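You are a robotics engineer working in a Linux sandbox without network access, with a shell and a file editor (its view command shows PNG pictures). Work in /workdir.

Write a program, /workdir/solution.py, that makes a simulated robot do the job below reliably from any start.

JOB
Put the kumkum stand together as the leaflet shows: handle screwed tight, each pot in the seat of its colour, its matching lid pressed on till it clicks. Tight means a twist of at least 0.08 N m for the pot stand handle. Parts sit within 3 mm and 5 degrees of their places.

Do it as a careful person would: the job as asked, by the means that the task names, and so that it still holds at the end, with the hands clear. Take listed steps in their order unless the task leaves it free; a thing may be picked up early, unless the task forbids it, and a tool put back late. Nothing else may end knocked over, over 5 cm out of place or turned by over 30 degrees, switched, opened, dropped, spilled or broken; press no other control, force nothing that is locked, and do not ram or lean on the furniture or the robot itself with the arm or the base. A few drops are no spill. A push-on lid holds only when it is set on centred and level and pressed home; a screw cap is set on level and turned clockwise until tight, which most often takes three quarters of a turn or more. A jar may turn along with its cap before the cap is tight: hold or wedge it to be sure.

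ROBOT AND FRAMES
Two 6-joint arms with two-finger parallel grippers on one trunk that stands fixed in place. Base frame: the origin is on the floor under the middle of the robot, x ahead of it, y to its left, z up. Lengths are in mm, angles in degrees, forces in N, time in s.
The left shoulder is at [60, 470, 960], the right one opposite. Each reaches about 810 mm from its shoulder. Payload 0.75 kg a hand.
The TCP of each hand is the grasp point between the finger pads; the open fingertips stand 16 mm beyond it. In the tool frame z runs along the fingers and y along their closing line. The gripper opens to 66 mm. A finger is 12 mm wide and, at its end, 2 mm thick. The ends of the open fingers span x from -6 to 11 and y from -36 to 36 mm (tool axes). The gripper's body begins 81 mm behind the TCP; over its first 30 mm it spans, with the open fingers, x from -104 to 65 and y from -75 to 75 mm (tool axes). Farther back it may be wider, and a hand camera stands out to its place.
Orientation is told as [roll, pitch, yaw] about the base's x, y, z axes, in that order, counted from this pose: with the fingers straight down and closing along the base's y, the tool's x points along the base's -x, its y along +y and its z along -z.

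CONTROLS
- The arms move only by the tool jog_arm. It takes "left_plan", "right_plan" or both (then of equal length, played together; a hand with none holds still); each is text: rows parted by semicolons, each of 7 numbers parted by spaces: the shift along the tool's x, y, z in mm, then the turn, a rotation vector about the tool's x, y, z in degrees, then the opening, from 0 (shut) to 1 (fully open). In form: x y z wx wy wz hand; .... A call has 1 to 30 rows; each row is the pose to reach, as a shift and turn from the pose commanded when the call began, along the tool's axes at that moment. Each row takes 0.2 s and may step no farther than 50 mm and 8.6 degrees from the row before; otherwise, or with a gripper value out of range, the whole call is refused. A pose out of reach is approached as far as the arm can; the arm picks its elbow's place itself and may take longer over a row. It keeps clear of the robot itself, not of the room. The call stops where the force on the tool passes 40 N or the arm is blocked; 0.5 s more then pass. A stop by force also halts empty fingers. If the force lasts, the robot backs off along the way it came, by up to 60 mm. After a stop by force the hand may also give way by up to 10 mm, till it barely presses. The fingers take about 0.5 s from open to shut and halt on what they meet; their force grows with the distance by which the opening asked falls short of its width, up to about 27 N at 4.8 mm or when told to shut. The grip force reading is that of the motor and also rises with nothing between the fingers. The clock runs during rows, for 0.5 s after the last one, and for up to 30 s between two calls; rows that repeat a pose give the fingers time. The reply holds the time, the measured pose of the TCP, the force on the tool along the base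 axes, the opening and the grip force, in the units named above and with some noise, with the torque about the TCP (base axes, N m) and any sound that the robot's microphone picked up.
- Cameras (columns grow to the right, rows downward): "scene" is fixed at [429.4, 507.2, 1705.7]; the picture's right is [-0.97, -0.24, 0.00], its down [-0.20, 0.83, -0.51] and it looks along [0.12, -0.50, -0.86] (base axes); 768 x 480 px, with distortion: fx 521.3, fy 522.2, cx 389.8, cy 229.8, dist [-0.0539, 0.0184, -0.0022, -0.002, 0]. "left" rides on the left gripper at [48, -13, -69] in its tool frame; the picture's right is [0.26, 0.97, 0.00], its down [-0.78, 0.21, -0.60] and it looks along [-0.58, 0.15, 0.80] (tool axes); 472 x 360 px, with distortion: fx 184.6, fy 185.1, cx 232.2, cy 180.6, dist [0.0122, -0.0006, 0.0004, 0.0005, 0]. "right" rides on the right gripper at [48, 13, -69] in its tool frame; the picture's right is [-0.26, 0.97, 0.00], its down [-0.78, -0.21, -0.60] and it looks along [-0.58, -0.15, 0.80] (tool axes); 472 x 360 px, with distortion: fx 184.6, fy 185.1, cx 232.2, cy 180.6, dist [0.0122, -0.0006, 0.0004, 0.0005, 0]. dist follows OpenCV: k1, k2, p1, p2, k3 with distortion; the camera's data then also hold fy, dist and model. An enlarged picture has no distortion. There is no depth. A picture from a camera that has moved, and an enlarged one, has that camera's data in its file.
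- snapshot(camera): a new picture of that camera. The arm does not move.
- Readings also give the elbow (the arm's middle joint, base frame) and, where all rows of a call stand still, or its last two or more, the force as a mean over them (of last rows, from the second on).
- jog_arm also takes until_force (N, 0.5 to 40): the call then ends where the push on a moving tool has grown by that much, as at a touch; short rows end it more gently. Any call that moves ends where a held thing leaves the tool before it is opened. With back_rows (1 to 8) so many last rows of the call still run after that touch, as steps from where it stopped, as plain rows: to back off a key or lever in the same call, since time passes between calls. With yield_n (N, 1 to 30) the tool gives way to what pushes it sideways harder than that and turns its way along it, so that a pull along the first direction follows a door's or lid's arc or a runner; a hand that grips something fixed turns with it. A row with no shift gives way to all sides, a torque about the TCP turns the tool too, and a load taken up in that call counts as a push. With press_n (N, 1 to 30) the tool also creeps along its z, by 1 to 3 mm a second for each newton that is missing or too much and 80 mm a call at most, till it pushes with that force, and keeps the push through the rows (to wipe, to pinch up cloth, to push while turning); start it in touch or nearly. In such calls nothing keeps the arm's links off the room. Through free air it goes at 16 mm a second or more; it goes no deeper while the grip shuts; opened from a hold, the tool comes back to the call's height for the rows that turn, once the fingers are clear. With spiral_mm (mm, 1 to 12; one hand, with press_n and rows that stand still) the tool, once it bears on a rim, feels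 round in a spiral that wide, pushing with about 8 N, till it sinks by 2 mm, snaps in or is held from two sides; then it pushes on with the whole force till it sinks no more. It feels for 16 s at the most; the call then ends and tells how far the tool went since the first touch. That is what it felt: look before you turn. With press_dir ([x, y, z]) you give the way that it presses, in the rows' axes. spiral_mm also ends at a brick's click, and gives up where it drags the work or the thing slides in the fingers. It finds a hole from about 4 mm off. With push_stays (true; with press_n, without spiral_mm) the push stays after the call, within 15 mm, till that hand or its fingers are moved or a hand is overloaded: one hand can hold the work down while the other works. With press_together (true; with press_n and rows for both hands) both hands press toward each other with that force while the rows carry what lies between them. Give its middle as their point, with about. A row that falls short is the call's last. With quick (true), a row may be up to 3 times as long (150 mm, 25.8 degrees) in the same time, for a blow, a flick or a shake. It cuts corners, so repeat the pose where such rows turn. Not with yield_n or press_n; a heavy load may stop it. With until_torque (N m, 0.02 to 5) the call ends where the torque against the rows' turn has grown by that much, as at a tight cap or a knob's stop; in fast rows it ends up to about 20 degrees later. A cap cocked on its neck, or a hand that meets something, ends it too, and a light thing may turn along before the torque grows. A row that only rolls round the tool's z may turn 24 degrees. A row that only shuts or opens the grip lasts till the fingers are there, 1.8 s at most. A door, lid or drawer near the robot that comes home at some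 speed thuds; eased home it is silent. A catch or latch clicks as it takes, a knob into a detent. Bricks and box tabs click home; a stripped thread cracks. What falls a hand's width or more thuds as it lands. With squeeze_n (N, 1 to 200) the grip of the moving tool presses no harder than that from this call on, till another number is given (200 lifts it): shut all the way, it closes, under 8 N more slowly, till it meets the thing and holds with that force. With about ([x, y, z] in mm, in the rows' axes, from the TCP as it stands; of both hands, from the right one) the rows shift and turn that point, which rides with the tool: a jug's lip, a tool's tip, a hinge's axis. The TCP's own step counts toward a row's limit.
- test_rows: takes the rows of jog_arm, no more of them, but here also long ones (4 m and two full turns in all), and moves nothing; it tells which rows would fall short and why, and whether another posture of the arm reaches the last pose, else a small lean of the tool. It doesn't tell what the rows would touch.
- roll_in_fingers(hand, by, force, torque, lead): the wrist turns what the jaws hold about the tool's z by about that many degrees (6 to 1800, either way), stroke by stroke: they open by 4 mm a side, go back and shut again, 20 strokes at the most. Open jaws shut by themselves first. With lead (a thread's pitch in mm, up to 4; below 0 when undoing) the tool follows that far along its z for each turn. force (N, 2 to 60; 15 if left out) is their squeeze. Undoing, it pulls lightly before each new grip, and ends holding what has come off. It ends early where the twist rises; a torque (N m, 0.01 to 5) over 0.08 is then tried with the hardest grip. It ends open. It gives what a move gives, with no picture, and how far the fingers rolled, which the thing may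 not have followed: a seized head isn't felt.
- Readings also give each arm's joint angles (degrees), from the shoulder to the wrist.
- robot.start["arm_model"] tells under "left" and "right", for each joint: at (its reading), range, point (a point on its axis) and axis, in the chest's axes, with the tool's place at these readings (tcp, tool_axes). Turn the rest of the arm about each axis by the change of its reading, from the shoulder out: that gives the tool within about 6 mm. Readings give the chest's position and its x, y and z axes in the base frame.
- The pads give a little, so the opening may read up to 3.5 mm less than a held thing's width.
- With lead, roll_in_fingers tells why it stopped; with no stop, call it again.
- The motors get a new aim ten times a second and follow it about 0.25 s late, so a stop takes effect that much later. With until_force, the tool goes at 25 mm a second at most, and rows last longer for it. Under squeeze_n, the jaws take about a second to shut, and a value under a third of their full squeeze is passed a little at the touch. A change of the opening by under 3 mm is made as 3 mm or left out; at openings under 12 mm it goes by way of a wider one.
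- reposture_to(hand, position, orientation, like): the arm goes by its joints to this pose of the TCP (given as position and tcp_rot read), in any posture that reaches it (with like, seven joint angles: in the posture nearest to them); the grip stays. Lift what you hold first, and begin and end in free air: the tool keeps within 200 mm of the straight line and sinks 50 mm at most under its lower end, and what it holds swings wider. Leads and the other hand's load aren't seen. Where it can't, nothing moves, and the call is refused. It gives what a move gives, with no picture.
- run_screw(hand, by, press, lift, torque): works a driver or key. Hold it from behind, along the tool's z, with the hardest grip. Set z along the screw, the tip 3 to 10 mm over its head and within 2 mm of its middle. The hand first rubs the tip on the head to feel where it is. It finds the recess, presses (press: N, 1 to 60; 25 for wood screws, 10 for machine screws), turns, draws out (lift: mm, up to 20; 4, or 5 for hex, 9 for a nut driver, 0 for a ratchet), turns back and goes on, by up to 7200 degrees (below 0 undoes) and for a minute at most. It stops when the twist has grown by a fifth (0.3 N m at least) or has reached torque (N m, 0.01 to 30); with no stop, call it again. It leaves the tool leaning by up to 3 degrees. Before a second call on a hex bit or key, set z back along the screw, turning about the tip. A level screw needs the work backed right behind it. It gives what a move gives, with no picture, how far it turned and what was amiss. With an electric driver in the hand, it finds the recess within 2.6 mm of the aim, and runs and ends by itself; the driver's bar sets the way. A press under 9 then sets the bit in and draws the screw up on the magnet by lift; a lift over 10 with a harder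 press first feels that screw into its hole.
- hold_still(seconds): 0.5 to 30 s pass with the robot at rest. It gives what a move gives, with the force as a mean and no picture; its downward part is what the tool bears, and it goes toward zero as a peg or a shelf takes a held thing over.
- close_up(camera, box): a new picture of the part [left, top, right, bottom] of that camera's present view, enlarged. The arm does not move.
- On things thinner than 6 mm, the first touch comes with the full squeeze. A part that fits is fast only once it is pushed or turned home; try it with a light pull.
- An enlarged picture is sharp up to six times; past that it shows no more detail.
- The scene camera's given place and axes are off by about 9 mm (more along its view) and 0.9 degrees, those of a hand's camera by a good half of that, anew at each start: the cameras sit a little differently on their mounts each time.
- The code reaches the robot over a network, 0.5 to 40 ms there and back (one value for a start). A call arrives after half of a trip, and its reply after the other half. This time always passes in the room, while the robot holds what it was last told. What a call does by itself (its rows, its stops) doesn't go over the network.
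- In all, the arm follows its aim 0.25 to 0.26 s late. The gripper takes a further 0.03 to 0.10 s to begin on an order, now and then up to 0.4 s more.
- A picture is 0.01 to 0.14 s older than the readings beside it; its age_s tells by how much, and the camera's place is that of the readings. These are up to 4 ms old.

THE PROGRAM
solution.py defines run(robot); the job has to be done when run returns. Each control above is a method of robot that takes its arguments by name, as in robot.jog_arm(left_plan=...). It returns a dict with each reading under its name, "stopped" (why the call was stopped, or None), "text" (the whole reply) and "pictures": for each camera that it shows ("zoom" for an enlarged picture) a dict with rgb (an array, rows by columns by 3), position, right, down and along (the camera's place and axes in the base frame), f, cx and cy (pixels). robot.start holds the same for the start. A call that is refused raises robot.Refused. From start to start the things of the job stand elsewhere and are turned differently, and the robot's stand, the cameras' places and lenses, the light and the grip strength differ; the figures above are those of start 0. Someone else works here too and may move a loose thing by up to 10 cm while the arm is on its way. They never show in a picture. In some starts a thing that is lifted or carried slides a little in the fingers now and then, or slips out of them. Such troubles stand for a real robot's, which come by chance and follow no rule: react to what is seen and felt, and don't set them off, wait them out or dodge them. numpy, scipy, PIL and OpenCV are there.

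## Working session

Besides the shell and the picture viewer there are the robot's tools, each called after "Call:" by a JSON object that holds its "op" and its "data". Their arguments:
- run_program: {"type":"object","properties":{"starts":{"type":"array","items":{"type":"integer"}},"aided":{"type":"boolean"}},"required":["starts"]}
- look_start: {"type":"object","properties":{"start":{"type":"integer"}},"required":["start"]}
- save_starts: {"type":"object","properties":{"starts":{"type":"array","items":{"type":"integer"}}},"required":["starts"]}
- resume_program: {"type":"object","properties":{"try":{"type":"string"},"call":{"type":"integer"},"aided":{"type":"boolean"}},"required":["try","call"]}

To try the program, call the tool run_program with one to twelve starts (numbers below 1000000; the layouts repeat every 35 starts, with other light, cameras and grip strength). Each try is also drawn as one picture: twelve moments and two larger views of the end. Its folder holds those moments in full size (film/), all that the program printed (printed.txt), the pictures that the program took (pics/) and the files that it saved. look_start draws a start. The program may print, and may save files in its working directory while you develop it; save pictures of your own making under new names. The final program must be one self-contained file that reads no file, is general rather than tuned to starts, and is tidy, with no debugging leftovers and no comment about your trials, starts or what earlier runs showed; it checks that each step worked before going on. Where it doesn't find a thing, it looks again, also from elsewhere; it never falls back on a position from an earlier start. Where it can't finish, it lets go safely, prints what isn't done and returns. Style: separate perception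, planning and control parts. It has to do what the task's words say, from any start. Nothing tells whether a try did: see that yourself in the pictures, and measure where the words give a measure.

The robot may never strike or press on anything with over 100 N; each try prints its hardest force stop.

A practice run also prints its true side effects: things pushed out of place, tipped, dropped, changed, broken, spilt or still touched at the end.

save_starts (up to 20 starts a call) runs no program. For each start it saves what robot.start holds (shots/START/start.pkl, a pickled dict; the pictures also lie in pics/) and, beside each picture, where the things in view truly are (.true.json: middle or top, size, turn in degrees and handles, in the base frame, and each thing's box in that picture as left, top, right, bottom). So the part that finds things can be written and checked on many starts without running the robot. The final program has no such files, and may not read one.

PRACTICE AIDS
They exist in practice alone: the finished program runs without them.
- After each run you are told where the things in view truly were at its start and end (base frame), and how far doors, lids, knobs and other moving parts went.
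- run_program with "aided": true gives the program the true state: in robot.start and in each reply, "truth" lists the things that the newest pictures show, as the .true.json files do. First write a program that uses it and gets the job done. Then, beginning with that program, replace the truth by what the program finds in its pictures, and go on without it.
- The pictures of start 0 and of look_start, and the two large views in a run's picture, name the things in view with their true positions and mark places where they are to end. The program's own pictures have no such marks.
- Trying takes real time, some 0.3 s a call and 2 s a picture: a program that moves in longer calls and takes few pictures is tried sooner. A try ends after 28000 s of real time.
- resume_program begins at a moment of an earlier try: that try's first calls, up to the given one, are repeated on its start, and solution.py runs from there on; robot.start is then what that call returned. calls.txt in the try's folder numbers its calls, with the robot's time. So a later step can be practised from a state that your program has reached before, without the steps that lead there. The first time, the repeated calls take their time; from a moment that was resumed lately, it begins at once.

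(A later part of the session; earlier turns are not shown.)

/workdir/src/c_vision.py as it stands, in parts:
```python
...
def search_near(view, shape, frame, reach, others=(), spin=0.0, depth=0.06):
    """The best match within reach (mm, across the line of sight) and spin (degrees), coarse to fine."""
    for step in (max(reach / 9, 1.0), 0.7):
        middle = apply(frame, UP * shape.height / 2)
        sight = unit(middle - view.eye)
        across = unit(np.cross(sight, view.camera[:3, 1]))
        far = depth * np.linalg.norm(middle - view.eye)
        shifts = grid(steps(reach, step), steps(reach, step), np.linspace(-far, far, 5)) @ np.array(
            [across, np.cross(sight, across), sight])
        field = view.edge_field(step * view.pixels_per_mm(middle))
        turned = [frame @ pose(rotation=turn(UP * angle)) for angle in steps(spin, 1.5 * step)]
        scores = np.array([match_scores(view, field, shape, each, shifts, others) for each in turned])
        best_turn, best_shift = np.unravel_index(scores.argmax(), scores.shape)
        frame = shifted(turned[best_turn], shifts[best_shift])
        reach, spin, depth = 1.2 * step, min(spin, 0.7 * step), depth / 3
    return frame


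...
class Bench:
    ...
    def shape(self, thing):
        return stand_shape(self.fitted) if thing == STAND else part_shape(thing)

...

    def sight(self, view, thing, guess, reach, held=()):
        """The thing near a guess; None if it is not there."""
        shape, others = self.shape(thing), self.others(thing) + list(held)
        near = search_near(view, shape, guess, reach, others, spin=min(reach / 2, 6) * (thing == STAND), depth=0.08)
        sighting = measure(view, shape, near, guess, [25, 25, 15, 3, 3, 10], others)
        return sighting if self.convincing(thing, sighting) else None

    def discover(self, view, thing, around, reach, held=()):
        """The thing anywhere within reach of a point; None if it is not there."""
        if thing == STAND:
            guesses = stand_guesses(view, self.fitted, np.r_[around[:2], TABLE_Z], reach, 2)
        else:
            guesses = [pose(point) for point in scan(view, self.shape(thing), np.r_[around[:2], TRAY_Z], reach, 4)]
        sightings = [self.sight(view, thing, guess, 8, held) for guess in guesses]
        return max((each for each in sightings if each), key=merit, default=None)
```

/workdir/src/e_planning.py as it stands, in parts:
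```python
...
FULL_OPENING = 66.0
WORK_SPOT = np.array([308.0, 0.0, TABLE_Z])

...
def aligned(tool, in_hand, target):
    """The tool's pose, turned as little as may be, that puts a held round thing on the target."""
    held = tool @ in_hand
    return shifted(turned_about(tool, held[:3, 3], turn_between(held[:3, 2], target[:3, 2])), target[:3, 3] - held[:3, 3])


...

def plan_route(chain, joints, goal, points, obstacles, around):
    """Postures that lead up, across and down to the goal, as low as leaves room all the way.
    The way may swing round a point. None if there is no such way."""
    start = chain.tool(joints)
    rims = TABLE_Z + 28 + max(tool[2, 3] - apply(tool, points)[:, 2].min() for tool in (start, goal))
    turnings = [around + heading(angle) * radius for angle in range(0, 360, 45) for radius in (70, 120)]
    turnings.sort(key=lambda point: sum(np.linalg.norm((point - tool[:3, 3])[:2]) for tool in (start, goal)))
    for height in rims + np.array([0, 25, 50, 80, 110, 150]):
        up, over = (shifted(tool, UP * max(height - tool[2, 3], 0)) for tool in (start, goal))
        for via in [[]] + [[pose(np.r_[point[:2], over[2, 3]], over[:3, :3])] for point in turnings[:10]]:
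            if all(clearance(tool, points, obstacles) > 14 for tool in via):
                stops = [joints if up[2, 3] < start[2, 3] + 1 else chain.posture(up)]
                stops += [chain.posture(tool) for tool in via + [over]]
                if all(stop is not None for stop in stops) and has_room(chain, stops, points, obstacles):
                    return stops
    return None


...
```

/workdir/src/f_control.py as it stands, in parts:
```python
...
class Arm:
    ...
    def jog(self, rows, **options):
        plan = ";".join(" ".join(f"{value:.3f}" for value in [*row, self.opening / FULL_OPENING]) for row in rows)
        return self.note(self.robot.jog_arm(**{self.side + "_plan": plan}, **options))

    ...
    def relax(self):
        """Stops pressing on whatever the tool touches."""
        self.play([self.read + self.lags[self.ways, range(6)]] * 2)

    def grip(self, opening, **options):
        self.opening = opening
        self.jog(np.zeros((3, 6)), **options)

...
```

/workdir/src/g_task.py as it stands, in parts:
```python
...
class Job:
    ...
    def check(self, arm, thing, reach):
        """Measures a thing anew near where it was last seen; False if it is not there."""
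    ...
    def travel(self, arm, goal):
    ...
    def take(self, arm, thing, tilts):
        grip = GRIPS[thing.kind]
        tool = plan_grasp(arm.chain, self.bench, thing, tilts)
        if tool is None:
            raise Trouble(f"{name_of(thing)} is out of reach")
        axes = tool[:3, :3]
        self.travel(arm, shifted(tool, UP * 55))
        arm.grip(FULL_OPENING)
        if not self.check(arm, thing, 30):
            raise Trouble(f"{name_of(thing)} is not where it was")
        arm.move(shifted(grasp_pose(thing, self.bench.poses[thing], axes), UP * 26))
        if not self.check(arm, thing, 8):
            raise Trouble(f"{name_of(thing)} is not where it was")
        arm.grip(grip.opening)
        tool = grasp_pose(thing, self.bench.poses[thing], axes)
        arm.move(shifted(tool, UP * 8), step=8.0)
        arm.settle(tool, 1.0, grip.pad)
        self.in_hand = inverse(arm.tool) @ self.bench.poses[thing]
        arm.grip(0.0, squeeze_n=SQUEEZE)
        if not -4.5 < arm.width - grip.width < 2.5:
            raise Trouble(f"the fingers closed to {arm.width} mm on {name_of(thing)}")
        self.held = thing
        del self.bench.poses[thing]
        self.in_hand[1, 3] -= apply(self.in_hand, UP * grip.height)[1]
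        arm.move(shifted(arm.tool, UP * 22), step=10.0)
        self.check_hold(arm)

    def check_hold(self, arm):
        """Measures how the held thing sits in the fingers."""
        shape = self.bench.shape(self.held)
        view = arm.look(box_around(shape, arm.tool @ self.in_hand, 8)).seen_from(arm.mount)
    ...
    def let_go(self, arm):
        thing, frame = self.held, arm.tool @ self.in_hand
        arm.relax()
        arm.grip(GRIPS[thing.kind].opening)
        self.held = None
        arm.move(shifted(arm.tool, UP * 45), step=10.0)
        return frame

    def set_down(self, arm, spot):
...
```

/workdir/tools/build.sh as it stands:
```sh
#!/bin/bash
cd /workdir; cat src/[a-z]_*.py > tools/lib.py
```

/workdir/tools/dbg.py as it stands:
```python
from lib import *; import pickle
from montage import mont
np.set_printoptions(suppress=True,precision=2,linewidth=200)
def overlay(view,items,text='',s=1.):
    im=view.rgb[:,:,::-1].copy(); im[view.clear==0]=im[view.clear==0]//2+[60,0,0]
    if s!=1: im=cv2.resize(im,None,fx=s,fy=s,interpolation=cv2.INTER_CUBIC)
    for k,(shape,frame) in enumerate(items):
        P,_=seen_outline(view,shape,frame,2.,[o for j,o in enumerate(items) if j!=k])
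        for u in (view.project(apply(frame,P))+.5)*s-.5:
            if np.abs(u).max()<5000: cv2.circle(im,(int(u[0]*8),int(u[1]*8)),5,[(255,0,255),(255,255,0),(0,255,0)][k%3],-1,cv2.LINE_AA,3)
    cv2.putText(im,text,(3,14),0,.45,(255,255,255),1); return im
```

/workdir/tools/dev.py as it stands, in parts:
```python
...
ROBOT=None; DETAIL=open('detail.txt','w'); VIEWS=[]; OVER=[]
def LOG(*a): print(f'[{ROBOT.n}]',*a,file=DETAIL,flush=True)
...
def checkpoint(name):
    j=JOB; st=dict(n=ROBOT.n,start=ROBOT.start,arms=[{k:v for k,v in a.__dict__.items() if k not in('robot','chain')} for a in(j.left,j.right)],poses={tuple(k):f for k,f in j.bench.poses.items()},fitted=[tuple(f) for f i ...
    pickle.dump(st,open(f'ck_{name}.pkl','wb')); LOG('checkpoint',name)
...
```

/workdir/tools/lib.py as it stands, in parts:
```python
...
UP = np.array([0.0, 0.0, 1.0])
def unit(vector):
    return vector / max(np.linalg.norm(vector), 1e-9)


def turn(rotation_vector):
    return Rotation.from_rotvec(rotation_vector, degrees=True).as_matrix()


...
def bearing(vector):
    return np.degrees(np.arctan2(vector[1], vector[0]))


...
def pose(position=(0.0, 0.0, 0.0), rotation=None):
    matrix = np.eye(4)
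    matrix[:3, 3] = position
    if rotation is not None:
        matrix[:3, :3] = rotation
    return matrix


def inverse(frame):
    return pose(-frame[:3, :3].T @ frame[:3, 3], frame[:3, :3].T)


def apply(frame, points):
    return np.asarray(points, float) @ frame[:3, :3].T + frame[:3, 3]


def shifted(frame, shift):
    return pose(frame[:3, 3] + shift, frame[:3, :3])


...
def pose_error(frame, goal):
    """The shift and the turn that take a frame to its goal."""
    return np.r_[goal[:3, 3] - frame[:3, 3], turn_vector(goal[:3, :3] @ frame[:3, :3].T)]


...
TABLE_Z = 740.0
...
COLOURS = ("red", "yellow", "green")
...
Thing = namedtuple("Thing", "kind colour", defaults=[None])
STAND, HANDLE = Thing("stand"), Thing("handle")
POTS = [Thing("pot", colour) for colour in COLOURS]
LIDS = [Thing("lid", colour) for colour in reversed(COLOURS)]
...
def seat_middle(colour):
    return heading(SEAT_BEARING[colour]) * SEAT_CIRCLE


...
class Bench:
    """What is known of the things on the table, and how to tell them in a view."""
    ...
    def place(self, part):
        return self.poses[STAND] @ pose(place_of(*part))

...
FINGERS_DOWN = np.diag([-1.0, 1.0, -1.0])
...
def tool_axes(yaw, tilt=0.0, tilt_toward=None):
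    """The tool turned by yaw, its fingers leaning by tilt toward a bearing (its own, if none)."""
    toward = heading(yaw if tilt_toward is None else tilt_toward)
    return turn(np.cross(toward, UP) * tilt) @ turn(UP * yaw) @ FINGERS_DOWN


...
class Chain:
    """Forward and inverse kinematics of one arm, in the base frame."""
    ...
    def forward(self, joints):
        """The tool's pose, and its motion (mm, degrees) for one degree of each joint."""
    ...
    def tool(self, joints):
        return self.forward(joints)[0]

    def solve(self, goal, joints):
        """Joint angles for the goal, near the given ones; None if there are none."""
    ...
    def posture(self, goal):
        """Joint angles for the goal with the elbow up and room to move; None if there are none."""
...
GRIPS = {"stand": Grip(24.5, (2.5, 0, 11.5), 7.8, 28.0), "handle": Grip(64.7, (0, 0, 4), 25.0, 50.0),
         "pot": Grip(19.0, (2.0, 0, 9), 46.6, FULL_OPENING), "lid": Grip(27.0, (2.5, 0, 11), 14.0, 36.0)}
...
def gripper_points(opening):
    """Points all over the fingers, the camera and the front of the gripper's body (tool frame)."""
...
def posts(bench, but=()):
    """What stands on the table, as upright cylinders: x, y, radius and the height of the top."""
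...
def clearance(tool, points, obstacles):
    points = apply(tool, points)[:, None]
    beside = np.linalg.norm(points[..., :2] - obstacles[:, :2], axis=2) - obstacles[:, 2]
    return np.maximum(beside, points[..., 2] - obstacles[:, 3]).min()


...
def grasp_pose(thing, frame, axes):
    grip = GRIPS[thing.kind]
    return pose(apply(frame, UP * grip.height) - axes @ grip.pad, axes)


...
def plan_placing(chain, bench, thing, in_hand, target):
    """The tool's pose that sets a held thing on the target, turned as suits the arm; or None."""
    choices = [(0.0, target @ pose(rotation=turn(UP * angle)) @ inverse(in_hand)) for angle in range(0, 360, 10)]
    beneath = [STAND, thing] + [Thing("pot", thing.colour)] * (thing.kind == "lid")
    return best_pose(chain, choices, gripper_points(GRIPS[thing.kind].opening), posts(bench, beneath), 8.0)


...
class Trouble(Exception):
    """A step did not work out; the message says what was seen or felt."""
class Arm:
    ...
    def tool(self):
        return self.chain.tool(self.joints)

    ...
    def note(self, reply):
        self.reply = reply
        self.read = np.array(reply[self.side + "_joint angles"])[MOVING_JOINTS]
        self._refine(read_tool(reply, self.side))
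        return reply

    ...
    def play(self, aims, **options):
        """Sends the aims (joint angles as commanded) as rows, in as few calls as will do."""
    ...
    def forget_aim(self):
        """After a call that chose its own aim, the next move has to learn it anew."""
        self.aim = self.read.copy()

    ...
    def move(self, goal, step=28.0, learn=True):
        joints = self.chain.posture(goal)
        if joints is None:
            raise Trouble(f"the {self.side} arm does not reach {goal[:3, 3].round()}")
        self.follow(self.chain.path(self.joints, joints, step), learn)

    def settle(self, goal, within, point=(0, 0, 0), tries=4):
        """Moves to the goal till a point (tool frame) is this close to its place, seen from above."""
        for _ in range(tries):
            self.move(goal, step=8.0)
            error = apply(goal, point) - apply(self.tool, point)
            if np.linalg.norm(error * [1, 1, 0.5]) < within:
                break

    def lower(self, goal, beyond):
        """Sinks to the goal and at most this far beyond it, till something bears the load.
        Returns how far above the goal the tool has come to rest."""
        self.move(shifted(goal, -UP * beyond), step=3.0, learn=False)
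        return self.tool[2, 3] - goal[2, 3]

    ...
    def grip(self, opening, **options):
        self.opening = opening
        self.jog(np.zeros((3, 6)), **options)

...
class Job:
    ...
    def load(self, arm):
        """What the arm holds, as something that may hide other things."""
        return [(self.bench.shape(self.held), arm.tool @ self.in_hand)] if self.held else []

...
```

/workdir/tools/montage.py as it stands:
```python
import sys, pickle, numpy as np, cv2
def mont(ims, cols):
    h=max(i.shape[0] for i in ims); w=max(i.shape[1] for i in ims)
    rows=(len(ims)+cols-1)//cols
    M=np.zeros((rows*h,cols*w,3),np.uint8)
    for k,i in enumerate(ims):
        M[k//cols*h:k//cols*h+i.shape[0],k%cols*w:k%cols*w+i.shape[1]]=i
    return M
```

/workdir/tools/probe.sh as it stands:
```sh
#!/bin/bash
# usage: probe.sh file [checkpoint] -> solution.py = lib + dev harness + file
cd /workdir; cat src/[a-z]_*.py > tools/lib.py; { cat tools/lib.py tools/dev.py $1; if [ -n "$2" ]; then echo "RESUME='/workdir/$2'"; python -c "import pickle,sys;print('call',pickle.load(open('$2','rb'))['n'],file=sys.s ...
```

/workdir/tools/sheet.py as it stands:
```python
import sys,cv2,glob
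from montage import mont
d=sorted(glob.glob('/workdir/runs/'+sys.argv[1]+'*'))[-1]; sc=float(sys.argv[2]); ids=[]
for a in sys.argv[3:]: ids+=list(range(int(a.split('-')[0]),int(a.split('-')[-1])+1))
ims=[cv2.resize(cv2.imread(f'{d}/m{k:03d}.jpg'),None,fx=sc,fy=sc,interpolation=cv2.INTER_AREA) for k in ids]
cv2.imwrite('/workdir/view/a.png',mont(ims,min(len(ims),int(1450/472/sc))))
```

```bash
cd /workdir; cat > tools/p3.py <<'E'
def probe(j):
    L,R=j.left,j.right
    T=R.tool; a0=R.aim.copy(); C=R.chain.tool(a0); np.set_printoptions(precision=1)
    for k in [0,1,2,3,4,5,6,7,7,7,6,5,4,3,2,1,0,-1,-2,-3]:
        R.play([R.chain.solve(shifted(C,UP*15*k),R.aim)]*4); d=R.reply; _,J=R.chain.forward(R.joints)
        tau=J[:3].T@d['right_ft_force']/np.radians(1)/1000+J[3:].T@d['right_torque']
        t=[x for x in ROBOT.snapshot(camera='right')['truth'] if 'three' in x['name']][0]
        print(k,R.tool[:3,3]-T[:3,3],(R.aim-R.read)[[1,2,4]],d['right_ft_force'],tau[[1,2,4]],np.array(t['centre'])-[491,-26,754],t['tilt'])
E
tools/probe.sh tools/p3.py runs/013_start4/ck_held.pkl
```

```text
call 24
```

Call:
{"op": "resume_program", "data": {"try": "013_start4", "call": 25, "aided": true}}

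```text
start 4: the program ran to its end; ended at 52 s after 7 calls; force stops 0; side effects: pot stand is still touched; pot stand does not stay where it was left; picture: runs/014_start4/film.png
truly, at the start (base frame, mm): three-seat pot stand middle [491.0, -26.0, 754.0], turned -89.0 degrees; red powder pot middle [420.0, 237.0, 762.0], turned -85.0 degrees; yellow powder pot middle [498.0, 244.0, 762.0], turned -85.0 degrees; green powder pot middle [428.0, 148.0, 762.0], turned -85.0 degrees; pot stand handle middle [507.0, -291.0, 791.0], turned -97.0 degrees; red pot lid middle [430.0, -281.0, 763.0], turned -97.0 degrees; yellow pot lid middle [441.0, -192.0, 763.0], turned -97.0 degrees; green pot lid middle [518.0, -201.0, 763.0], turned -97.0 degrees; pot lid tray middle [473.0, -241.0, 748.0], turned -97.0 degrees; powder pot tray middle [462.0, 196.0, 746.0], turned -85.0 degrees; kumkum stand leaflet middle [722.0, -7.0, 873.0], turned -86.0 degrees
truly, at the end (base frame, mm): three-seat pot stand middle [484.0, -33.0, 768.0], turned -89.0 degrees; red powder pot middle [420.0, 237.0, 762.0], turned -85.0 degrees; yellow powder pot middle [498.0, 244.0, 762.0], turned -85.0 degrees; green powder pot middle [428.0, 148.0, 762.0], turned -85.0 degrees; pot stand handle middle [507.0, -291.0, 791.0], turned -97.0 degrees; red pot lid middle [430.0, -281.0, 763.0], turned -97.0 degrees; yellow pot lid middle [441.0, -192.0, 763.0], turned -97.0 degrees; green pot lid middle [518.0, -201.0, 763.0], turned -97.0 degrees; powder pot tray middle [462.0, 196.0, 746.0], turned -85.0 degrees; pot lid tray middle [473.0, -241.0, 748.0], turned -97.0 degrees; kumkum stand leaflet middle [722.0, -7.0, 873.0], turned -86.0 degrees
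0 [1.6 2.  3.1] [-3.7 -0.6 -0.6] [4.8, 5.3, -12.1] [ 6.1  1.8 -0.5] [-3. -3.  3.] 0
1 [0.7 1.  6.6] [-4.8 -0.6 -0.2] [6.9, 7.3, -15.4] [ 7.3  1.7 -1.2] [-4. -4.  6.] 0
2 [-1.5 -1.2  8.4] [-5.8 -1.1  0. ] [10.6, 12.1, -18.7] [ 8.3  0.9 -2.2] [-7. -7.  8.] 2
Traceback (most recent call last):
  File "solution.py", line 1229, in run
    try: probe(make_job(robot))
         ~~~~~^^^^^^^^^^^^^^^^^
  File "solution.py", line 1236, in probe
    R.play([R.chain.solve(shifted(C,UP*15*k),R.aim)]*4); d=R.reply; _,J=R.chain.forward(R.joints)
    ~~~~~~^^^^^^^^^^^^^^^^^^^^^^^^^^^^^^^^^^^^^^^^^^^^^
  File "solution.py", line 941, in play
    raise Trouble(f"the {self.side} arm stopped: {self.reply['stopped']}")
<run_path>.Trouble: the right arm stopped: stopped in row 4 (right hand): the arm was blocked; the commanded pose is now the measured one

real 5
```

```bash
cd /workdir/tools; cat > t.py <<'E'
from dbg import *
np.set_printoptions(precision=1)
o=pickle.load(open('/workdir/runs/009_start18/log.pkl','rb')); st=o['start']; rows=[]
for side in('left','right'):
    ch=Chain(st,side); log,_,n0=o[side]
    for i in range(1,n0+1):
        qc,q,d=log[i]; T,J=ch.forward(q); w=apply(T,-UP*120)-ch.shoulder
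        tau=J[:3].T@d[side+'_ft_force']/np.radians(1)/1000+J[3:].T@d[side+'_torque']
        rows.append((np.hypot(*w[:2]),q[1],q[1]-log[i-1][1][1],qc[1]-q[1],tau[1]))
R=np.array(sorted(rows))
print(R[R[:,2]<-.3][::2]); print(R[R[:,2]>.3][::6])
E
python t.py | paste - - - 
```

```text
[[439.6  20.1 -10.1  -1.    0.8]	 [455.2  25.   -0.9  -1.1   1. ]	 [457.3  24.9  -8.4  -1.    0.6]
 [475.3  26.2 -10.6  -1.2   0.4]	 [477.2  28.4  -2.4  -1.1   1. ]	 [487.6  29.7 -13.3  -1.5   0.4]
 [504.3  30.2  -0.6  -1.7   0.4]	 [509.   34.8  -0.5  -1.3   1.4]	 [514.   34.9 -13.5  -1.5   0.4]
 [517.5  36.1  -0.6  -1.2   1.8]	 [522.4  35.4  -0.7  -1.6  -0.1]	 [527.   35.4  -3.7  -1.6   0.2]
 [533.8  39.   -0.8  -1.3   0.3]	 [541.2  40.3  -0.6  -1.8  -0.2]	 [546.3  39.4  -0.6  -1.8   0.2]
 [550.9  40.1  -0.6  -1.8   1.7]	 [560.1  41.3  -0.8  -1.6   1.5]	 [583.7  53.5  -0.4  -2.5   2. ]
 [590.1  53.7  -1.6  -2.   -1. ]]	[[446.5  22.7  29.8   0.5  -0.5]	 [506.4  30.9   1.2   0.2   0.8]
 [527.3  34.4  14.3   0.3   0.5]	 [536.8  36.8   1.4  -0.2   0.8]	 [549.6  40.8   0.7  -0.   -0.5]
 [559.8  48.8   2.4  -0.1  -1.3]	 [582.7  48.4  14.1   0.    1.2]	 [594.2  53.4  18.3  -0.7   1. ]]
```

```bash
cd /workdir/tools; ./build.sh; cat > t.py <<'E'
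from dbg import *
st=pickle.load(open('../runs/012_start4/ck_seen.pkl','rb'))['start']; L,R=Chain(st,'left'),Chain(st,'right')
def hand(thing,tilt): return inverse(grasp_pose(thing,np.eye(4),tool_axes(0,tilt)))
for x0,y0 in((305,0),(305,20)):
  print(x0,y0,'handle elbow',R.posture(plan_placing(R,Bench(),HANDLE,hand(HANDLE,0),pose([x0,y0,757])))[2].round())
  for yaw in(-40,-20,0,20,40,60):
    out=[]
    for tilt in(0,10,20,30):
        b=Bench(); b.poses[STAND]=pose([x0,y0,740],turn(UP*yaw)); b.fitted=(HANDLE,); e=[]
        for p in POTS+LIDS:
            ch=L if p.kind=='pot' else R
            t=plan_placing(ch,b,p,hand(p,tilt),b.place(p)); e.append('  -  ' if t is None else f'{ch.posture(t)[2]:.0f}/{clearance(t,gripper_points(GRIPS[p.kind].opening),posts(b,[STAND,p,Thing("pot",p.colour)])):.0f}'); b.fitted+=(p,)
        out.append(' '.join(e[:3])+' L'+str(sum('-' in x for x in e[3:])))
    print(yaw,' | '.join(out))
E
python t.py
```

```text
305 0 handle elbow 68.0
-40 83/11 70/11 46/11 L1 | 94/18 77/18   -   L0 | 101/26 86/21   -   L1 | 85/21 61/33   -   L1
-20 86/11 63/11 51/11 L0 | 97/18 66/18 46/12 L0 | 103/26 72/21 48/15 L0 | 99/21 61/31 44/15 L0
0 87/11 56/11 58/11 L0 | 97/18 53/18 57/18 L0 | 103/22 56/21 60/21 L0 | 107/21 54/21 60/21 L0
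20 85/11 50/11 65/11 L0 | 96/18   -   69/18 L0 | 102/26   -   76/21 L0 | 96/21 48/10 59/33 L0
40 82/11 45/11 72/11 L1 | 93/18   -   79/18 L0 | 100/26   -   89/21 L1 | 81/21   -   59/31 L1
60 77/11   -   78/11 L1 | 86/18   -   88/18 L0 | 96/21   -   98/21 L1 | 62/21   -   67/21 L1
305 20 handle elbow 60.0
-40 88/11 77/11 56/11 L1 | 98/18 83/18   -   L0 | 105/26 92/21   -   L1 | 90/21 55/27   -   L1
-20 91/11 71/11 60/11 L1 | 101/18 73/18 52/18 L0 | 106/26 79/21 50/21 L1 | 103/21 62/33 53/15 L0
0 92/11 64/11 65/11 L1 | 102/18 62/18 64/18 L0 | 107/21 64/21 67/21 L0 | 111/21 63/21 58/27 L0
20 91/11 59/11 72/11 L1 | 101/18 51/18 75/18 L0 | 107/26 47/21 81/21 L1 | 101/21 49/15 58/34 L0
40 88/11 55/11 78/11 L1 | 98/18   -   85/18 L0 | 104/26   -   93/21 L1 | 87/21   -   59/27 L1
60 83/11 54/11 84/11 L1 | 92/18   -   93/18 L0 | 101/21   -   101/22 L1 | 70/21   -   73/21 L1
```

```bash
cd /workdir; python - <<'E'
s=open('src/e_planning.py').read()
s=s.replace("WORK_SPOT = np.array([308.0, 0.0, TABLE_Z])","WORK_SPOT = np.array([305.0, 10.0, TABLE_Z])")
s=s.replace('''def plan_route(''','''def plan_slide(bench):
    """Poses of the stand on its way to the work spot, as far from the trays as may be."""
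    start = bench.poses[STAND]
    yaw = bearing(start[:3, 0])
    lobes = np.array([seat_middle(colour) for colour in COLOURS])
    parts = posts(bench, [STAND, *bench.fitted])[:, :2]

    def room(way):
        points = np.vstack([apply(pose(a + (b - a) * share, start[:3, :3]), lobes)
                            for a, b in zip(way, way[1:]) for share in np.linspace(0.1, 1, 10)])
        gaps = np.linalg.norm(points[:, None, :2] - parts, axis=2).min(axis=1)
        return -np.sum(np.maximum(120 - gaps, 0) ** 2) - sum(np.linalg.norm(b - a) for a, b in zip(way, way[1:]))

    first = np.r_[start[:2, 3], TABLE_Z]
    turning = max((WORK_SPOT + [45, y, 0] for y in range(-120, 121, 15)), key=lambda point: room([first, point, WORK_SPOT]))
    return [pose(turning, turn(UP * yaw))] * int(first[0] > turning[0]) + [pose(WORK_SPOT, turn(UP * np.clip(yaw, -5, 5)))]


def plan_route(''')
open('src/e_planning.py','w').write(s)
s=open('src/g_task.py').read()
s=s.replace('''        self.in_hand[1, 3] -= apply(self.in_hand, UP * grip.height)[1]
        arm.move(shifted(arm.tool, UP * 22), step=10.0)
        self.check_hold(arm)
''','''        self.in_hand[1, 3] -= apply(self.in_hand, UP * grip.height)[1]

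    def pick_up(self, arm, part, tilts):
        self.take(arm, part, tilts)
        arm.settle(shifted(arm.tool, UP * 22), 3.0)
        self.check_hold(arm)
''')
s+='''
    def slide_stand(self, arm):
        """Draws the stand by its stud to where both arms reach it from above."""
        way = plan_slide(self.bench)
        self.take(arm, STAND, range(16, 50, 4))
        start = arm.tool @ self.in_hand
        level = inverse(pose(np.r_[start[:2, 3], TABLE_Z], turn(UP * bearing(start[:3, 0])))) @ arm.tool
        for frame in way:
            arm.move(frame @ level, step=14.0, learn=False)
        self.bench.poses[STAND] = self.let_go(arm)
        arm.grip(FULL_OPENING)
        if not self.check(arm, STAND, 15):
            raise Trouble("the stand is not where it was left")

    def bring_over(self, arm, part, gap):
        """Holds a part this far over its place on the stand, both freshly measured."""
        self.check_hold(arm)
        if not self.check(arm, STAND, 25 if gap > 20 else 6):
            raise Trouble("the stand is not where it was")
        tool = aligned(arm.tool, self.in_hand, self.bench.place(part))
        arm.settle(shifted(tool, UP * gap), 0.7, self.in_hand[:3, 3])
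        return tool
'''
open('src/g_task.py','w').write(s)
E
cat > tools/p2.py <<'E'
def probe(j):
    L,R=j.left,j.right
    j.slide_stand(R)
    checkpoint('stand')
    j.pick_up(R,HANDLE,range(8,50,4)); LOG('lags',R.lags.tolist()); j.set_down(R,np.array([310,-190,740.]))
    j.pick_up(R,HANDLE,[0])
    checkpoint('handle')
    t=plan_placing(R.chain,j.bench,HANDLE,j.in_hand,j.bench.place(HANDLE)); j.travel(R,shifted(t,UP*40))
    j.bring_over(R,HANDLE,24); t=j.bring_over(R,HANDLE,15); t=j.bring_over(R,HANDLE,13)
    checkpoint('over')
    for z in(11,9,7,5,3,1,-1,-3,-5): R.lower(t,-z)
    checkpoint('on'); j.check_hold(R); j.check(R,STAND,5); LOG(pose_error(j.bench.place(HANDLE),R.tool@j.in_hand))
E
tools/probe.sh tools/p2.py runs/012_start4/ck_seen.pkl
```

```text
call 11
```

Call:
{"op": "resume_program", "data": {"try": "012_start4", "call": 11}}

```text
start 4: the program ran to its end; ended at 95 s after 43 calls; force stops 0; side effects: none; picture: runs/015_start4/film.png
truly, at the start (base frame, mm): three-seat pot stand middle [491.0, -26.0, 754.0], turned -89.0 degrees; red powder pot middle [420.0, 237.0, 762.0], turned -85.0 degrees; yellow powder pot middle [498.0, 244.0, 762.0], turned -85.0 degrees; green powder pot middle [428.0, 148.0, 762.0], turned -85.0 degrees; pot stand handle middle [507.0, -291.0, 791.0], turned -97.0 degrees; red pot lid middle [430.0, -281.0, 763.0], turned -97.0 degrees; yellow pot lid middle [441.0, -192.0, 763.0], turned -97.0 degrees; green pot lid middle [518.0, -201.0, 763.0], turned -97.0 degrees; pot lid tray middle [473.0, -241.0, 748.0], turned -97.0 degrees; powder pot tray middle [462.0, 196.0, 746.0], turned -85.0 degrees; kumkum stand leaflet middle [722.0, -7.0, 873.0], turned -86.0 degrees
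truly, at the end (base frame, mm): three-seat pot stand middle [328.0, 11.0, 754.0], turned -89.0 degrees; red powder pot middle [420.0, 237.0, 762.0], turned -85.0 degrees; yellow powder pot middle [498.0, 244.0, 762.0], turned -85.0 degrees; green powder pot middle [428.0, 148.0, 762.0], turned -85.0 degrees; pot stand handle middle [309.0, -188.0, 786.0], turned -76.0 degrees; red pot lid middle [430.0, -281.0, 763.0], turned -97.0 degrees; yellow pot lid middle [441.0, -192.0, 763.0], turned -97.0 degrees; green pot lid middle [518.0, -201.0, 763.0], turned -97.0 degrees; powder pot tray middle [462.0, 196.0, 746.0], turned -85.0 degrees; pot lid tray middle [473.0, -241.0, 748.0], turned -97.0 degrees; kumkum stand leaflet middle [722.0, -7.0, 873.0], turned -86.0 degrees
Traceback (most recent call last):
  File "solution.py", line 1272, in run
    try: probe(make_job(robot))
         ~~~~~^^^^^^^^^^^^^^^^^
  File "solution.py", line 1280, in probe
    j.pick_up(R,HANDLE,[0])
    ~~~~~~~~~^^^^^^^^^^^^^^
  File "solution.py", line 1250, in g
    r=f(s,*a,**k)
  File "solution.py", line 1153, in pick_up
    self.take(arm, part, tilts)
    ~~~~~~~~~^^^^^^^^^^^^^^^^^^
  File "solution.py", line 1250, in g
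    r=f(s,*a,**k)
  File "solution.py", line 1136, in take
    raise Trouble(f"{name_of(thing)} is not where it was")
<run_path>.Trouble: the handle is not where it was

real 41
```

```bash
cd /workdir; cut -c1-130 $(ls -d runs/* | tail -1)/detail.txt
```

```text
[11] > slide_stand right
[11] > take right the stand
[14]   grip 65.9 0.0
[15] m0 stand s0.81 p0.65 l1264 at [478.  -26.1 740.2] d [-5.   1.3 -1.4 -0.2  0.1 -0.2]
[17] m1 stand s0.79 p0.74 l1114 at [479.2 -28.  740.2] d [-0.4 -0.1  0.2  0.1  0.   0.1]
[18]   grip 28.0 0.1
[21]   settle [ 0.2 -0.6 -0.2 -0.1  0.1 -0.1]
[22]   grip 7.1 30.0
[24] > let_go right
[26]   grip 28.0 0.1
[28]   grip 65.9 0.0
[29] m2 stand s0.81 p0.83 l1304 at [316.2  11.2 740.3] d [ 4.9  5.6  1.4  1.  -0.1  1.4]
[29] checkpoint stand
[29] > pick_up right the handle
[29] > take right the handle
[33]   grip 65.9 0.0
[34] m3 None r12 s0.75 p0.00 l198 at [ 507.9 -295.2  744.6] d [-3.8 -4.1 -2.7 -1.7 -1.   0.2]
[36] m4 None r12 s0.73 p0.00 l239 at [ 508.  -294.7  744.9] d [0.1 0.5 0.3 0.1 0.1 0. ]
[37]   grip 49.8 0.0
[39]   settle [ 0.  -0.6  0.4  0.1 -0.1  0. ]
[40]   grip 23.9 22.5
[41]   settle [ 0.  -0.5  1.3  0.   0.1 -0.4]
[42] m5 None r12 s0.69 p0.00 l180 at [ 8.6 -0.8 66. ] d [-0.7 -0.5 -1.6  0.5  0.6 -0.3]
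[42] lags [[-0.19333024953044395, -2.0517311391348945, -0.5929046115152807, -0.199630747039326, -0.9215129319461275, -0.2813204169
[42] > set_down right
[46] m6 None r12 s0.75 p0.00 l180 at [ 8.5 -0.8 66.1] d [-0.1  0.   0.1 -0.1 -0.1  0. ]
[47]   settle [ 0.7 -1.1  0.3  0.2  0.1  0.1]
[48]   lower beyond 5 rest 0.2 err [-1.  -2.4 -0.2 -0.9  0.4  0.1]
[48] > let_go right
[50]   grip 50.0 0.1
[51] > pick_up right the handle
[51] > take right the handle
[53]   grip 65.9 0.0
[54] m7 None r12 s0.39 p0.00 l193 at [ 313.9 -184.9  726.1] d [  2.4   1.6 -14.1  -0.2   0.7   0.1]
```

```bash
cd /workdir/tools; python sheet.py 015 1 3 6 7
```

```text
(no output)
```

View /workdir/view/a.png

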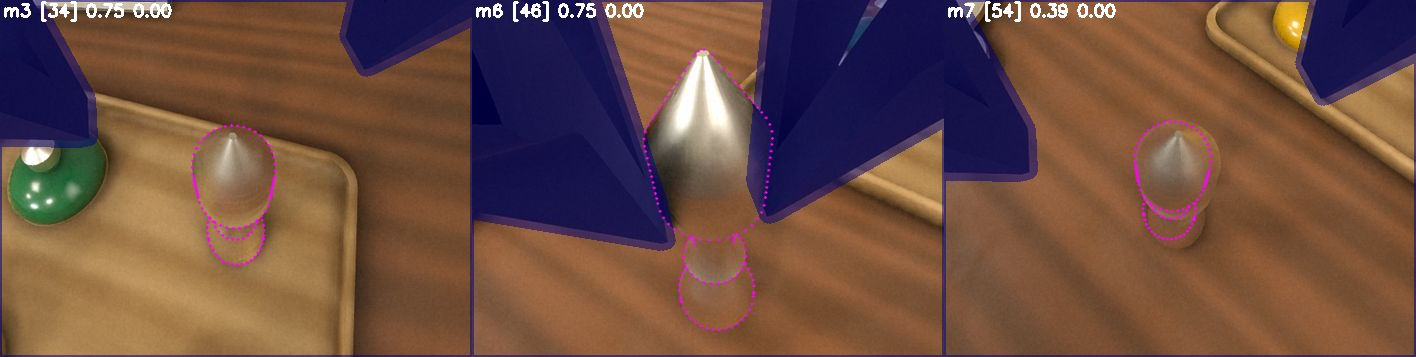

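```bash
cd /workdir; python - <<'E'
s=open('src/c_vision.py').read()
s=s.replace("for step in (max(reach / 9, 1.0), 0.7):","for step in (np.clip(reach / 9, 1.0, 1.4 if shape.is_round else 4.0), 0.7):")
s=s.replace('''        best_turn, best_shift =''','''        scores -= 0.04 * (shifts @ sight / far) ** 2
        best_turn, best_shift =''')
s=s.replace("def sight(self, view, thing, guess, reach, held=()):","def sight(self, view, thing, guess, reach, held=(), depth=0.05):").replace("(thing == STAND), depth=0.08)","(thing == STAND), depth=depth)").replace("guess, 8, held) for","guess, 8, held, 0.08) for")
open('src/c_vision.py','w').write(s)
s=open('src/g_task.py').read()
s=s.replace('''        self.travel(arm, shifted(tool, UP * 55))
''','''        aslant = unit(axes[:, 0] * [1, 1, 0]) * (60 if thing == HANDLE else 0)
        self.travel(arm, shifted(tool, UP * 55 + aslant))
''').replace("axes), UP * 26))","axes), UP * (14 if thing == HANDLE else 26)))")
open('src/g_task.py','w').write(s)
E
sed -i '/j.slide_stand(R)/d; /checkpoint(.stand.)/d' tools/p2.py; tools/probe.sh tools/p2.py runs/015_start4/ck_stand.pkl
```

```text
call 29
```

Call:
{"op": "resume_program", "data": {"try": "015_start4", "call": 29}}

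```text
start 4: the program ran to its end; ended at 133 s after 61 calls; force stops 0; side effects: pot handle is still touched; picture: runs/016_start4/film.png
truly, at the start (base frame, mm): three-seat pot stand middle [491.0, -26.0, 754.0], turned -89.0 degrees; red powder pot middle [420.0, 237.0, 762.0], turned -85.0 degrees; yellow powder pot middle [498.0, 244.0, 762.0], turned -85.0 degrees; green powder pot middle [428.0, 148.0, 762.0], turned -85.0 degrees; pot stand handle middle [507.0, -291.0, 791.0], turned -97.0 degrees; red pot lid middle [430.0, -281.0, 763.0], turned -97.0 degrees; yellow pot lid middle [441.0, -192.0, 763.0], turned -97.0 degrees; green pot lid middle [518.0, -201.0, 763.0], turned -97.0 degrees; pot lid tray middle [473.0, -241.0, 748.0], turned -97.0 degrees; powder pot tray middle [462.0, 196.0, 746.0], turned -85.0 degrees; kumkum stand leaflet middle [722.0, -7.0, 873.0], turned -86.0 degrees
truly, at the end (base frame, mm): three-seat pot stand middle [327.0, 10.0, 754.0], turned -89.0 degrees; red powder pot middle [420.0, 237.0, 762.0], turned -85.0 degrees; yellow powder pot middle [498.0, 244.0, 762.0], turned -85.0 degrees; green powder pot middle [428.0, 148.0, 762.0], turned -85.0 degrees; pot stand handle middle [314.0, 10.0, 807.0], turned -57.0 degrees; red pot lid middle [429.0, -281.0, 763.0], turned -97.0 degrees; yellow pot lid middle [440.0, -192.0, 763.0], turned -97.0 degrees; green pot lid middle [517.0, -202.0, 763.0], turned -97.0 degrees; powder pot tray middle [462.0, 196.0, 746.0], turned -85.0 degrees; pot lid tray middle [472.0, -241.0, 748.0], turned -97.0 degrees; kumkum stand leaflet middle [722.0, -7.0, 873.0], turned -86.0 degrees
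real 56
```

```bash
cd /workdir; cut -c1-130 $(ls -d runs/* | tail -1)/detail.txt | grep -v "grip\|> "
```

```text
[33] m0 None r12 s0.73 p0.00 l305 at [ 508.8 -297.1  745. ] d [-2.9 -6.  -2.3 -1.6 -1.   0.1]
[35] m1 None r12 s0.75 p0.00 l238 at [ 507.7 -294.8  744.8] d [-1.   2.4 -0.2 -0.   0.2  0. ]
[38]   settle [ 0.5 -0.2 -0.9  0.1 -0.   0. ]
[40]   settle [ 1.1 -0.1  3.4  0.1 -0.5 -0.4]
[41] m2 None r12 s0.66 p0.00 l179 at [ 7.8 -0.6 67.8] d [-1.1 -0.2 -1.2  0.3 -0.3 -0.2]
[41] lags [[-0.23928474142183953, -1.8871731649780932, -0.7074946304153037, -0.0909775443911624, -0.8274780796088547, -0.491759494
[45] m3 None r12 s0.70 p0.00 l178 at [ 7.8 -0.5 67.6] d [-0.   0.1 -0.2 -0.2 -0.1  0.1]
[46]   settle [ 0.3  0.4  0.3  0.2 -0.3 -0.1]
[47]   lower beyond 5 rest 0.2 err [-2.6 -1.3 -0.2 -0.6  0.3  0. ]
[53] m4 None r12 s0.75 p0.00 l265 at [ 312.8 -194.7  740.1] d [-0.2 -6.7 -0.1 -1.1 -0.1  0.4]
[55] m5 None r12 s0.74 p0.00 l238 at [ 311.  -192.2  740. ] d [-2.1  2.1 -0.3 -0.   0.1  0. ]
[58]   settle [ 0.1 -0.2 -0.6  0.  -0.1  0. ]
[60]   settle [ 0.4 -0.9  1.4  0.3 -0.   0.3]
[61] m6 None r12 s0.68 p0.00 l166 at [-1.4 -0.5 69.2] d [-1.4  0.2 -0.1 -0.5 -0.2 -0. ]
[61] checkpoint handle
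[65] m7 None r12 s0.82 p0.00 l167 at [-1.5 -0.6 69.7] d [-0.1 -0.1  0.5  0.1  0.2 -0. ]
[66] m8 stand s0.81 p0.80 l914 at [317.5   8.1 740.3] d [ 1.6 -2.3  0.2 -0.4 -0.7 -0.4]
[70]   settle [ 1.   0.3  0.8  0.  -0.3  0. ]
[71] m9 None r12 s0.79 p0.00 l168 at [-1.4 -0.6 69.5] d [ 0.   0.1 -0.2 -0.1 -0.1  0. ]
[72] m10 stand s0.82 p0.66 l864 at [316.3   8.6 740.3] d [-0.2  0.2  0.1 -0.1 -0.1  0.1]
[76]   settle [ 0.5 -1.2  0.6 -0.  -0.  -0.1]
[77] m11 None r12 s0.79 p0.00 l168 at [-1.4 -0.5 69.4] d [ 0.1  0.  -0.1 -0.   0.   0. ]
[78] m12 stand s0.84 p0.61 l830 at [315.6   8.9 740.3] d [ 0.2  0.1  0.1  0.1  0.  -0. ]
[79]   settle [ 0.2 -0.7 -0.4  0.1  0.   0.1]
[79] checkpoint over
[80]   lower beyond -11 rest 12.4 err [ -0.3  -0.6 -12.4  -0.    0.1   0.1]
[81]   lower beyond -9 rest 9.5 err [ 0.1  0.3 -9.5 -0.   0.1  0.1]
[82]   lower beyond -7 rest 8.7 err [-0.1 -0.1 -8.7 -0.1  0.1  0.1]
[83]   lower beyond -5 rest 5.9 err [-0.1  0.1 -5.9 -0.   0.1  0.1]
[84]   lower beyond -3 rest 4.1 err [-0.1 -0.1 -4.1 -0.1  0.1  0.1]
[85]   lower beyond -1 rest 2.9 err [-0.5 -0.4 -2.9 -0.2  0.2  0.1]
[86]   lower beyond 1 rest 2.9 err [-0.6 -0.4 -2.9 -0.2  0.2  0.1]
[87]   lower beyond 3 rest 2.8 err [-0.7 -0.5 -2.8 -0.3  0.2  0.1]
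[88]   lower beyond 5 rest 2.8 err [-0.7 -0.6 -2.8 -0.3  0.2  0.1]
[88] checkpoint on
[89] m13 None r12 s0.84 p0.00 l166 at [-0.4  0.  68.3] d [ 0.9  0.6 -1.  -0.1  0.8  0. ]
[90] m14 stand s0.84 p0.56 l802 at [314.5   8.4 739.8] d [-0.4 -0.5 -0.3 -0.1  0.1 -0.2]
[90] [-0.2  0.   4.1 -0.4  0.4 40.4]
```

```bash
cd /workdir; cat > tools/p3.py <<'E'
def probe(j):
    L,R=j.left,j.right
    for k in range(3):
        d=R.note(ROBOT.roll_in_fingers(hand='right',by=400,force=15,torque=0.12,lead=2))
        print([l for l in d['text'].split('\n') if not l.startswith(('left','chest','right_elbow'))] if k==0 else (d['text'].split('\n')[0], d['stopped'],d['clock'],d['right_torque'],{k:v for k,v in d.items() if 'roll' in k}))
        R.opening=R.width; j.held=None; j.bench.poses[HANDLE]=j.bench.place(HANDLE)
        R.forget_aim(); j.check(R,STAND,8); j.check(R,HANDLE,6); print(pose_error(j.bench.place(HANDLE),j.bench.poses[HANDLE]),bearing(j.bench.poses[STAND][:3,0]),R.joints)
E
tools/probe.sh tools/p3.py runs/016_start4/ck_on.pkl; tail -n 2 runs/016_start4/calls.txt
```

```text
89 132.8 s close_up
90 132.9 s close_upcall 88
```

Call:
{"op": "resume_program", "data": {"try": "016_start4", "call": 88}}

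```text
start 4: the program ran to its end; ended at 335 s after 9 calls; force stops 0; side effects: pot handle is still touched; picture: runs/017_start4/film.png
truly, at the start (base frame, mm): three-seat pot stand middle [491.0, -26.0, 754.0], turned -89.0 degrees; red powder pot middle [420.0, 237.0, 762.0], turned -85.0 degrees; yellow powder pot middle [498.0, 244.0, 762.0], turned -85.0 degrees; green powder pot middle [428.0, 148.0, 762.0], turned -85.0 degrees; pot stand handle middle [507.0, -291.0, 791.0], turned -97.0 degrees; red pot lid middle [430.0, -281.0, 763.0], turned -97.0 degrees; yellow pot lid middle [441.0, -192.0, 763.0], turned -97.0 degrees; green pot lid middle [518.0, -201.0, 763.0], turned -97.0 degrees; pot lid tray middle [473.0, -241.0, 748.0], turned -97.0 degrees; powder pot tray middle [462.0, 196.0, 746.0], turned -85.0 degrees; kumkum stand leaflet middle [722.0, -7.0, 873.0], turned -86.0 degrees
truly, at the end (base frame, mm): three-seat pot stand middle [327.0, 7.0, 754.0], turned -88.0 degrees; red powder pot middle [420.0, 237.0, 762.0], turned -85.0 degrees; yellow powder pot middle [498.0, 244.0, 762.0], turned -85.0 degrees; green powder pot middle [428.0, 148.0, 762.0], turned -85.0 degrees; pot stand handle middle [314.0, 6.0, 805.0], turned -19.0 degrees; red pot lid middle [429.0, -281.0, 763.0], turned -97.0 degrees; yellow pot lid middle [440.0, -192.0, 763.0], turned -97.0 degrees; green pot lid middle [517.0, -202.0, 763.0], turned -97.0 degrees; powder pot tray middle [462.0, 196.0, 746.0], turned -85.0 degrees; pot lid tray middle [472.0, -241.0, 748.0], turned -97.0 degrees; kumkum stand leaflet middle [722.0, -7.0, 873.0], turned -86.0 degrees
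['clock: 205.0', 'right_position: [313.2, 12.7, 821.8]', 'right_tcp_rot: [-1.6, 1.4, -87.7]', 'right_ft_force: [-1.7, -2.6, 0.6]', 'right_mean force: [-0.88, -1.08, 1.1]', 'right_torque: [0.14, -0.03, -0.01]', 'right_grip_width: 65.9', 'right_grasp_force: 0.1', 'right_joint angles: [61.5, 47.1, 0.0, 62.2, 2.3, 70.2, 148.5]', 'fingers rolled: 366.0', 'strokes: 5']
[-0.1 -0.2  1.6  0.1  0.2  1.8] -1.2506191577670278 [ 61.4  47.6  61.5   1.5  71.4 147.4]
('clock: 274.2', None, 274.2, [0.09, -0.12, 0.01], {'fingers rolled': 301.0})
[-0.2 -0.2  0.6  0.1  0.2  1.3] -0.9998930300566832 [ 61.5  47.6  62.2   1.5  71.2 144.8]
('clock: 334.1', 'the grip shut on nothing', 334.1, [-0.08, -0.14, -0.02], {'fingers rolled': 22.0})
[ 0.3 -0.1  0.  -0.3  0.5 -0.5] -0.5015569046333938 [61.6 49.9 62.4  1.1 68.8 21.8]
real 119
```

```bash
cd /workdir; python - <<'E'
s=open('src/f_control.py').read()
s=s.replace('''    def grip(self''','''    def roll(self, angle, step, **options):
        """Turns the tool about its own axis. Returns whether the call ran to its end."""
        count = int(np.clip(np.ceil(abs(angle) / step), 1, 29))
        self.jog([(0, 0, 0, 0, 0, angle * min(k + 1, count) / count) for k in range(count + 1)], **options)
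        if self.reply["stopped"]:
            self.forget_aim()
        else:
            self.aim = self.aim + [0, 0, 0, 0, 0, angle]
        return not self.reply["stopped"]

    def grip(self''')
open('src/f_control.py','w').write(s)
E
cat > tools/p3.py <<'E'
def probe(j):
    L,R=j.left,j.right
    R.relax()
    for k in range(6):
        r0=R.read[5]; ok=R.roll(160-r0,14,until_torque=0.05); d=R.reply
        print(k,ok,R.read[5]-r0,d['right_torque'],d['right_ft_force'],d['stopped'],R.tool[:3,3])
        if not ok: checkpoint(f'stop{k}')
        R.grip(50); j.held=None; R.roll(-160-R.read[5],22); print('  back',R.reply['right_torque'],R.tool[:3,3])
        j.bench.fitted=(HANDLE,); j.check(R,STAND,12); print('  yaw',bearing(j.bench.poses[STAND][:3,0]),j.bench.poses[STAND][:3,3])
        if not ok: break
        g=grasp_pose(HANDLE,j.bench.place(HANDLE),np.eye(3)); t=aligned(R.tool,inverse(grasp_pose(HANDLE,np.eye(4),FINGERS_DOWN)),j.bench.place(HANDLE)); R.settle(t,.8); R.grip(0,squeeze_n=20)
E
tools/probe.sh tools/p3.py runs/016_start4/ck_on.pkl
```

```text
call 88
```

Call:
{"op": "resume_program", "data": {"try": "016_start4", "call": 88}}

```text
start 4: the program ran to its end; ended at 203 s after 29 calls; force stops 0; side effects: none; picture: runs/018_start4/film.png
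truly, at the start (base frame, mm): three-seat pot stand middle [491.0, -26.0, 754.0], turned -89.0 degrees; red powder pot middle [420.0, 237.0, 762.0], turned -85.0 degrees; yellow powder pot middle [498.0, 244.0, 762.0], turned -85.0 degrees; green powder pot middle [428.0, 148.0, 762.0], turned -85.0 degrees; pot stand handle middle [507.0, -291.0, 791.0], turned -97.0 degrees; red pot lid middle [430.0, -281.0, 763.0], turned -97.0 degrees; yellow pot lid middle [441.0, -192.0, 763.0], turned -97.0 degrees; green pot lid middle [518.0, -201.0, 763.0], turned -97.0 degrees; pot lid tray middle [473.0, -241.0, 748.0], turned -97.0 degrees; powder pot tray middle [462.0, 196.0, 746.0], turned -85.0 degrees; kumkum stand leaflet middle [722.0, -7.0, 873.0], turned -86.0 degrees
truly, at the end (base frame, mm): three-seat pot stand middle [324.0, -3.0, 754.0], turned -140.0 degrees; red powder pot middle [420.0, 237.0, 762.0], turned -85.0 degrees; yellow powder pot middle [498.0, 244.0, 762.0], turned -85.0 degrees; green powder pot middle [428.0, 148.0, 762.0], turned -85.0 degrees; pot stand handle middle [316.0, 7.0, 803.0], turned -94.0 degrees; red pot lid middle [429.0, -281.0, 763.0], turned -97.0 degrees; yellow pot lid middle [440.0, -192.0, 763.0], turned -97.0 degrees; green pot lid middle [517.0, -202.0, 763.0], turned -97.0 degrees; powder pot tray middle [462.0, 196.0, 746.0], turned -85.0 degrees; pot lid tray middle [472.0, -241.0, 748.0], turned -97.0 degrees; kumkum stand leaflet middle [722.0, -7.0, 873.0], turned -86.0 degrees
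0 True 162.8365301380431 [0.08, -0.16, 0.04] [-0.7, -1.6, 0.6] None [314.1   9.  828.7]
  back [-0.05, -0.02, -0.03] [314.1   7.6 827.2]
  yaw -1.247698422290761 [314.7   7.2 740. ]
1 True 318.9337875820359 [0.02, 0.01, 0.01] [0.6, 1.4, 0.3] None [313.2   4.7 823.8]
  back [0.02, -0.08, 0.0] [313.5   5.7 825.6]
  yaw -1.247698422290761 [314.7   7.2 740. ]
2 True 318.6780774342041 [-0.13, 0.2, 0.01] [1.9, 3.5, 1.1] None [315.1   9.  823.9]
  back [-0.09, 0.1, -0.02] [315.3   9.  824.1]
  yaw -1.247698422290761 [314.7   7.2 740. ]
3 False 318.66491661829764 [0.08, 0.17, 0.0] [1.8, 3.4, 3.1] stopped in row 24 (right hand): the torque grew by the amount asked; the commanded pose is now the measured one [315.3   7.7 825.4]
  back [-0.07, -0.06, 0.01] [315.2   7.4 824.8]
  yaw -1.247698422290761 [314.7   7.2 740. ]
real 54
```

```bash
cd /workdir; grep "m[0-9]" runs/018_start4/detail.txt | cut -c1-130; cd tools; python sheet.py 018 0.75 0-3
```

```text
[93] m0 stand s0.72 p0.72 l1298 at [315.5   6.8 740.1] d [ 0.6 -2.1 -0.1 -0.2 -0.2 -0.1]
[102] m1 stand s0.33 p-0.01 l1174 at [315.2   5.2 742.6] d [ 0.5 -2.   2.5  0.2 -0.2  7.6]
[108] m2 stand s0.34 p-0.01 l1168 at [316.5   4.5 741.4] d [ 1.8 -2.7  1.3  0.1 -0.1  7. ]
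[117] m3 stand s0.34 p-0.01 l1174 at [316.4   4.2 740.4] d [ 1.7 -3.   0.3 -0.1  0.2  6.9]
```

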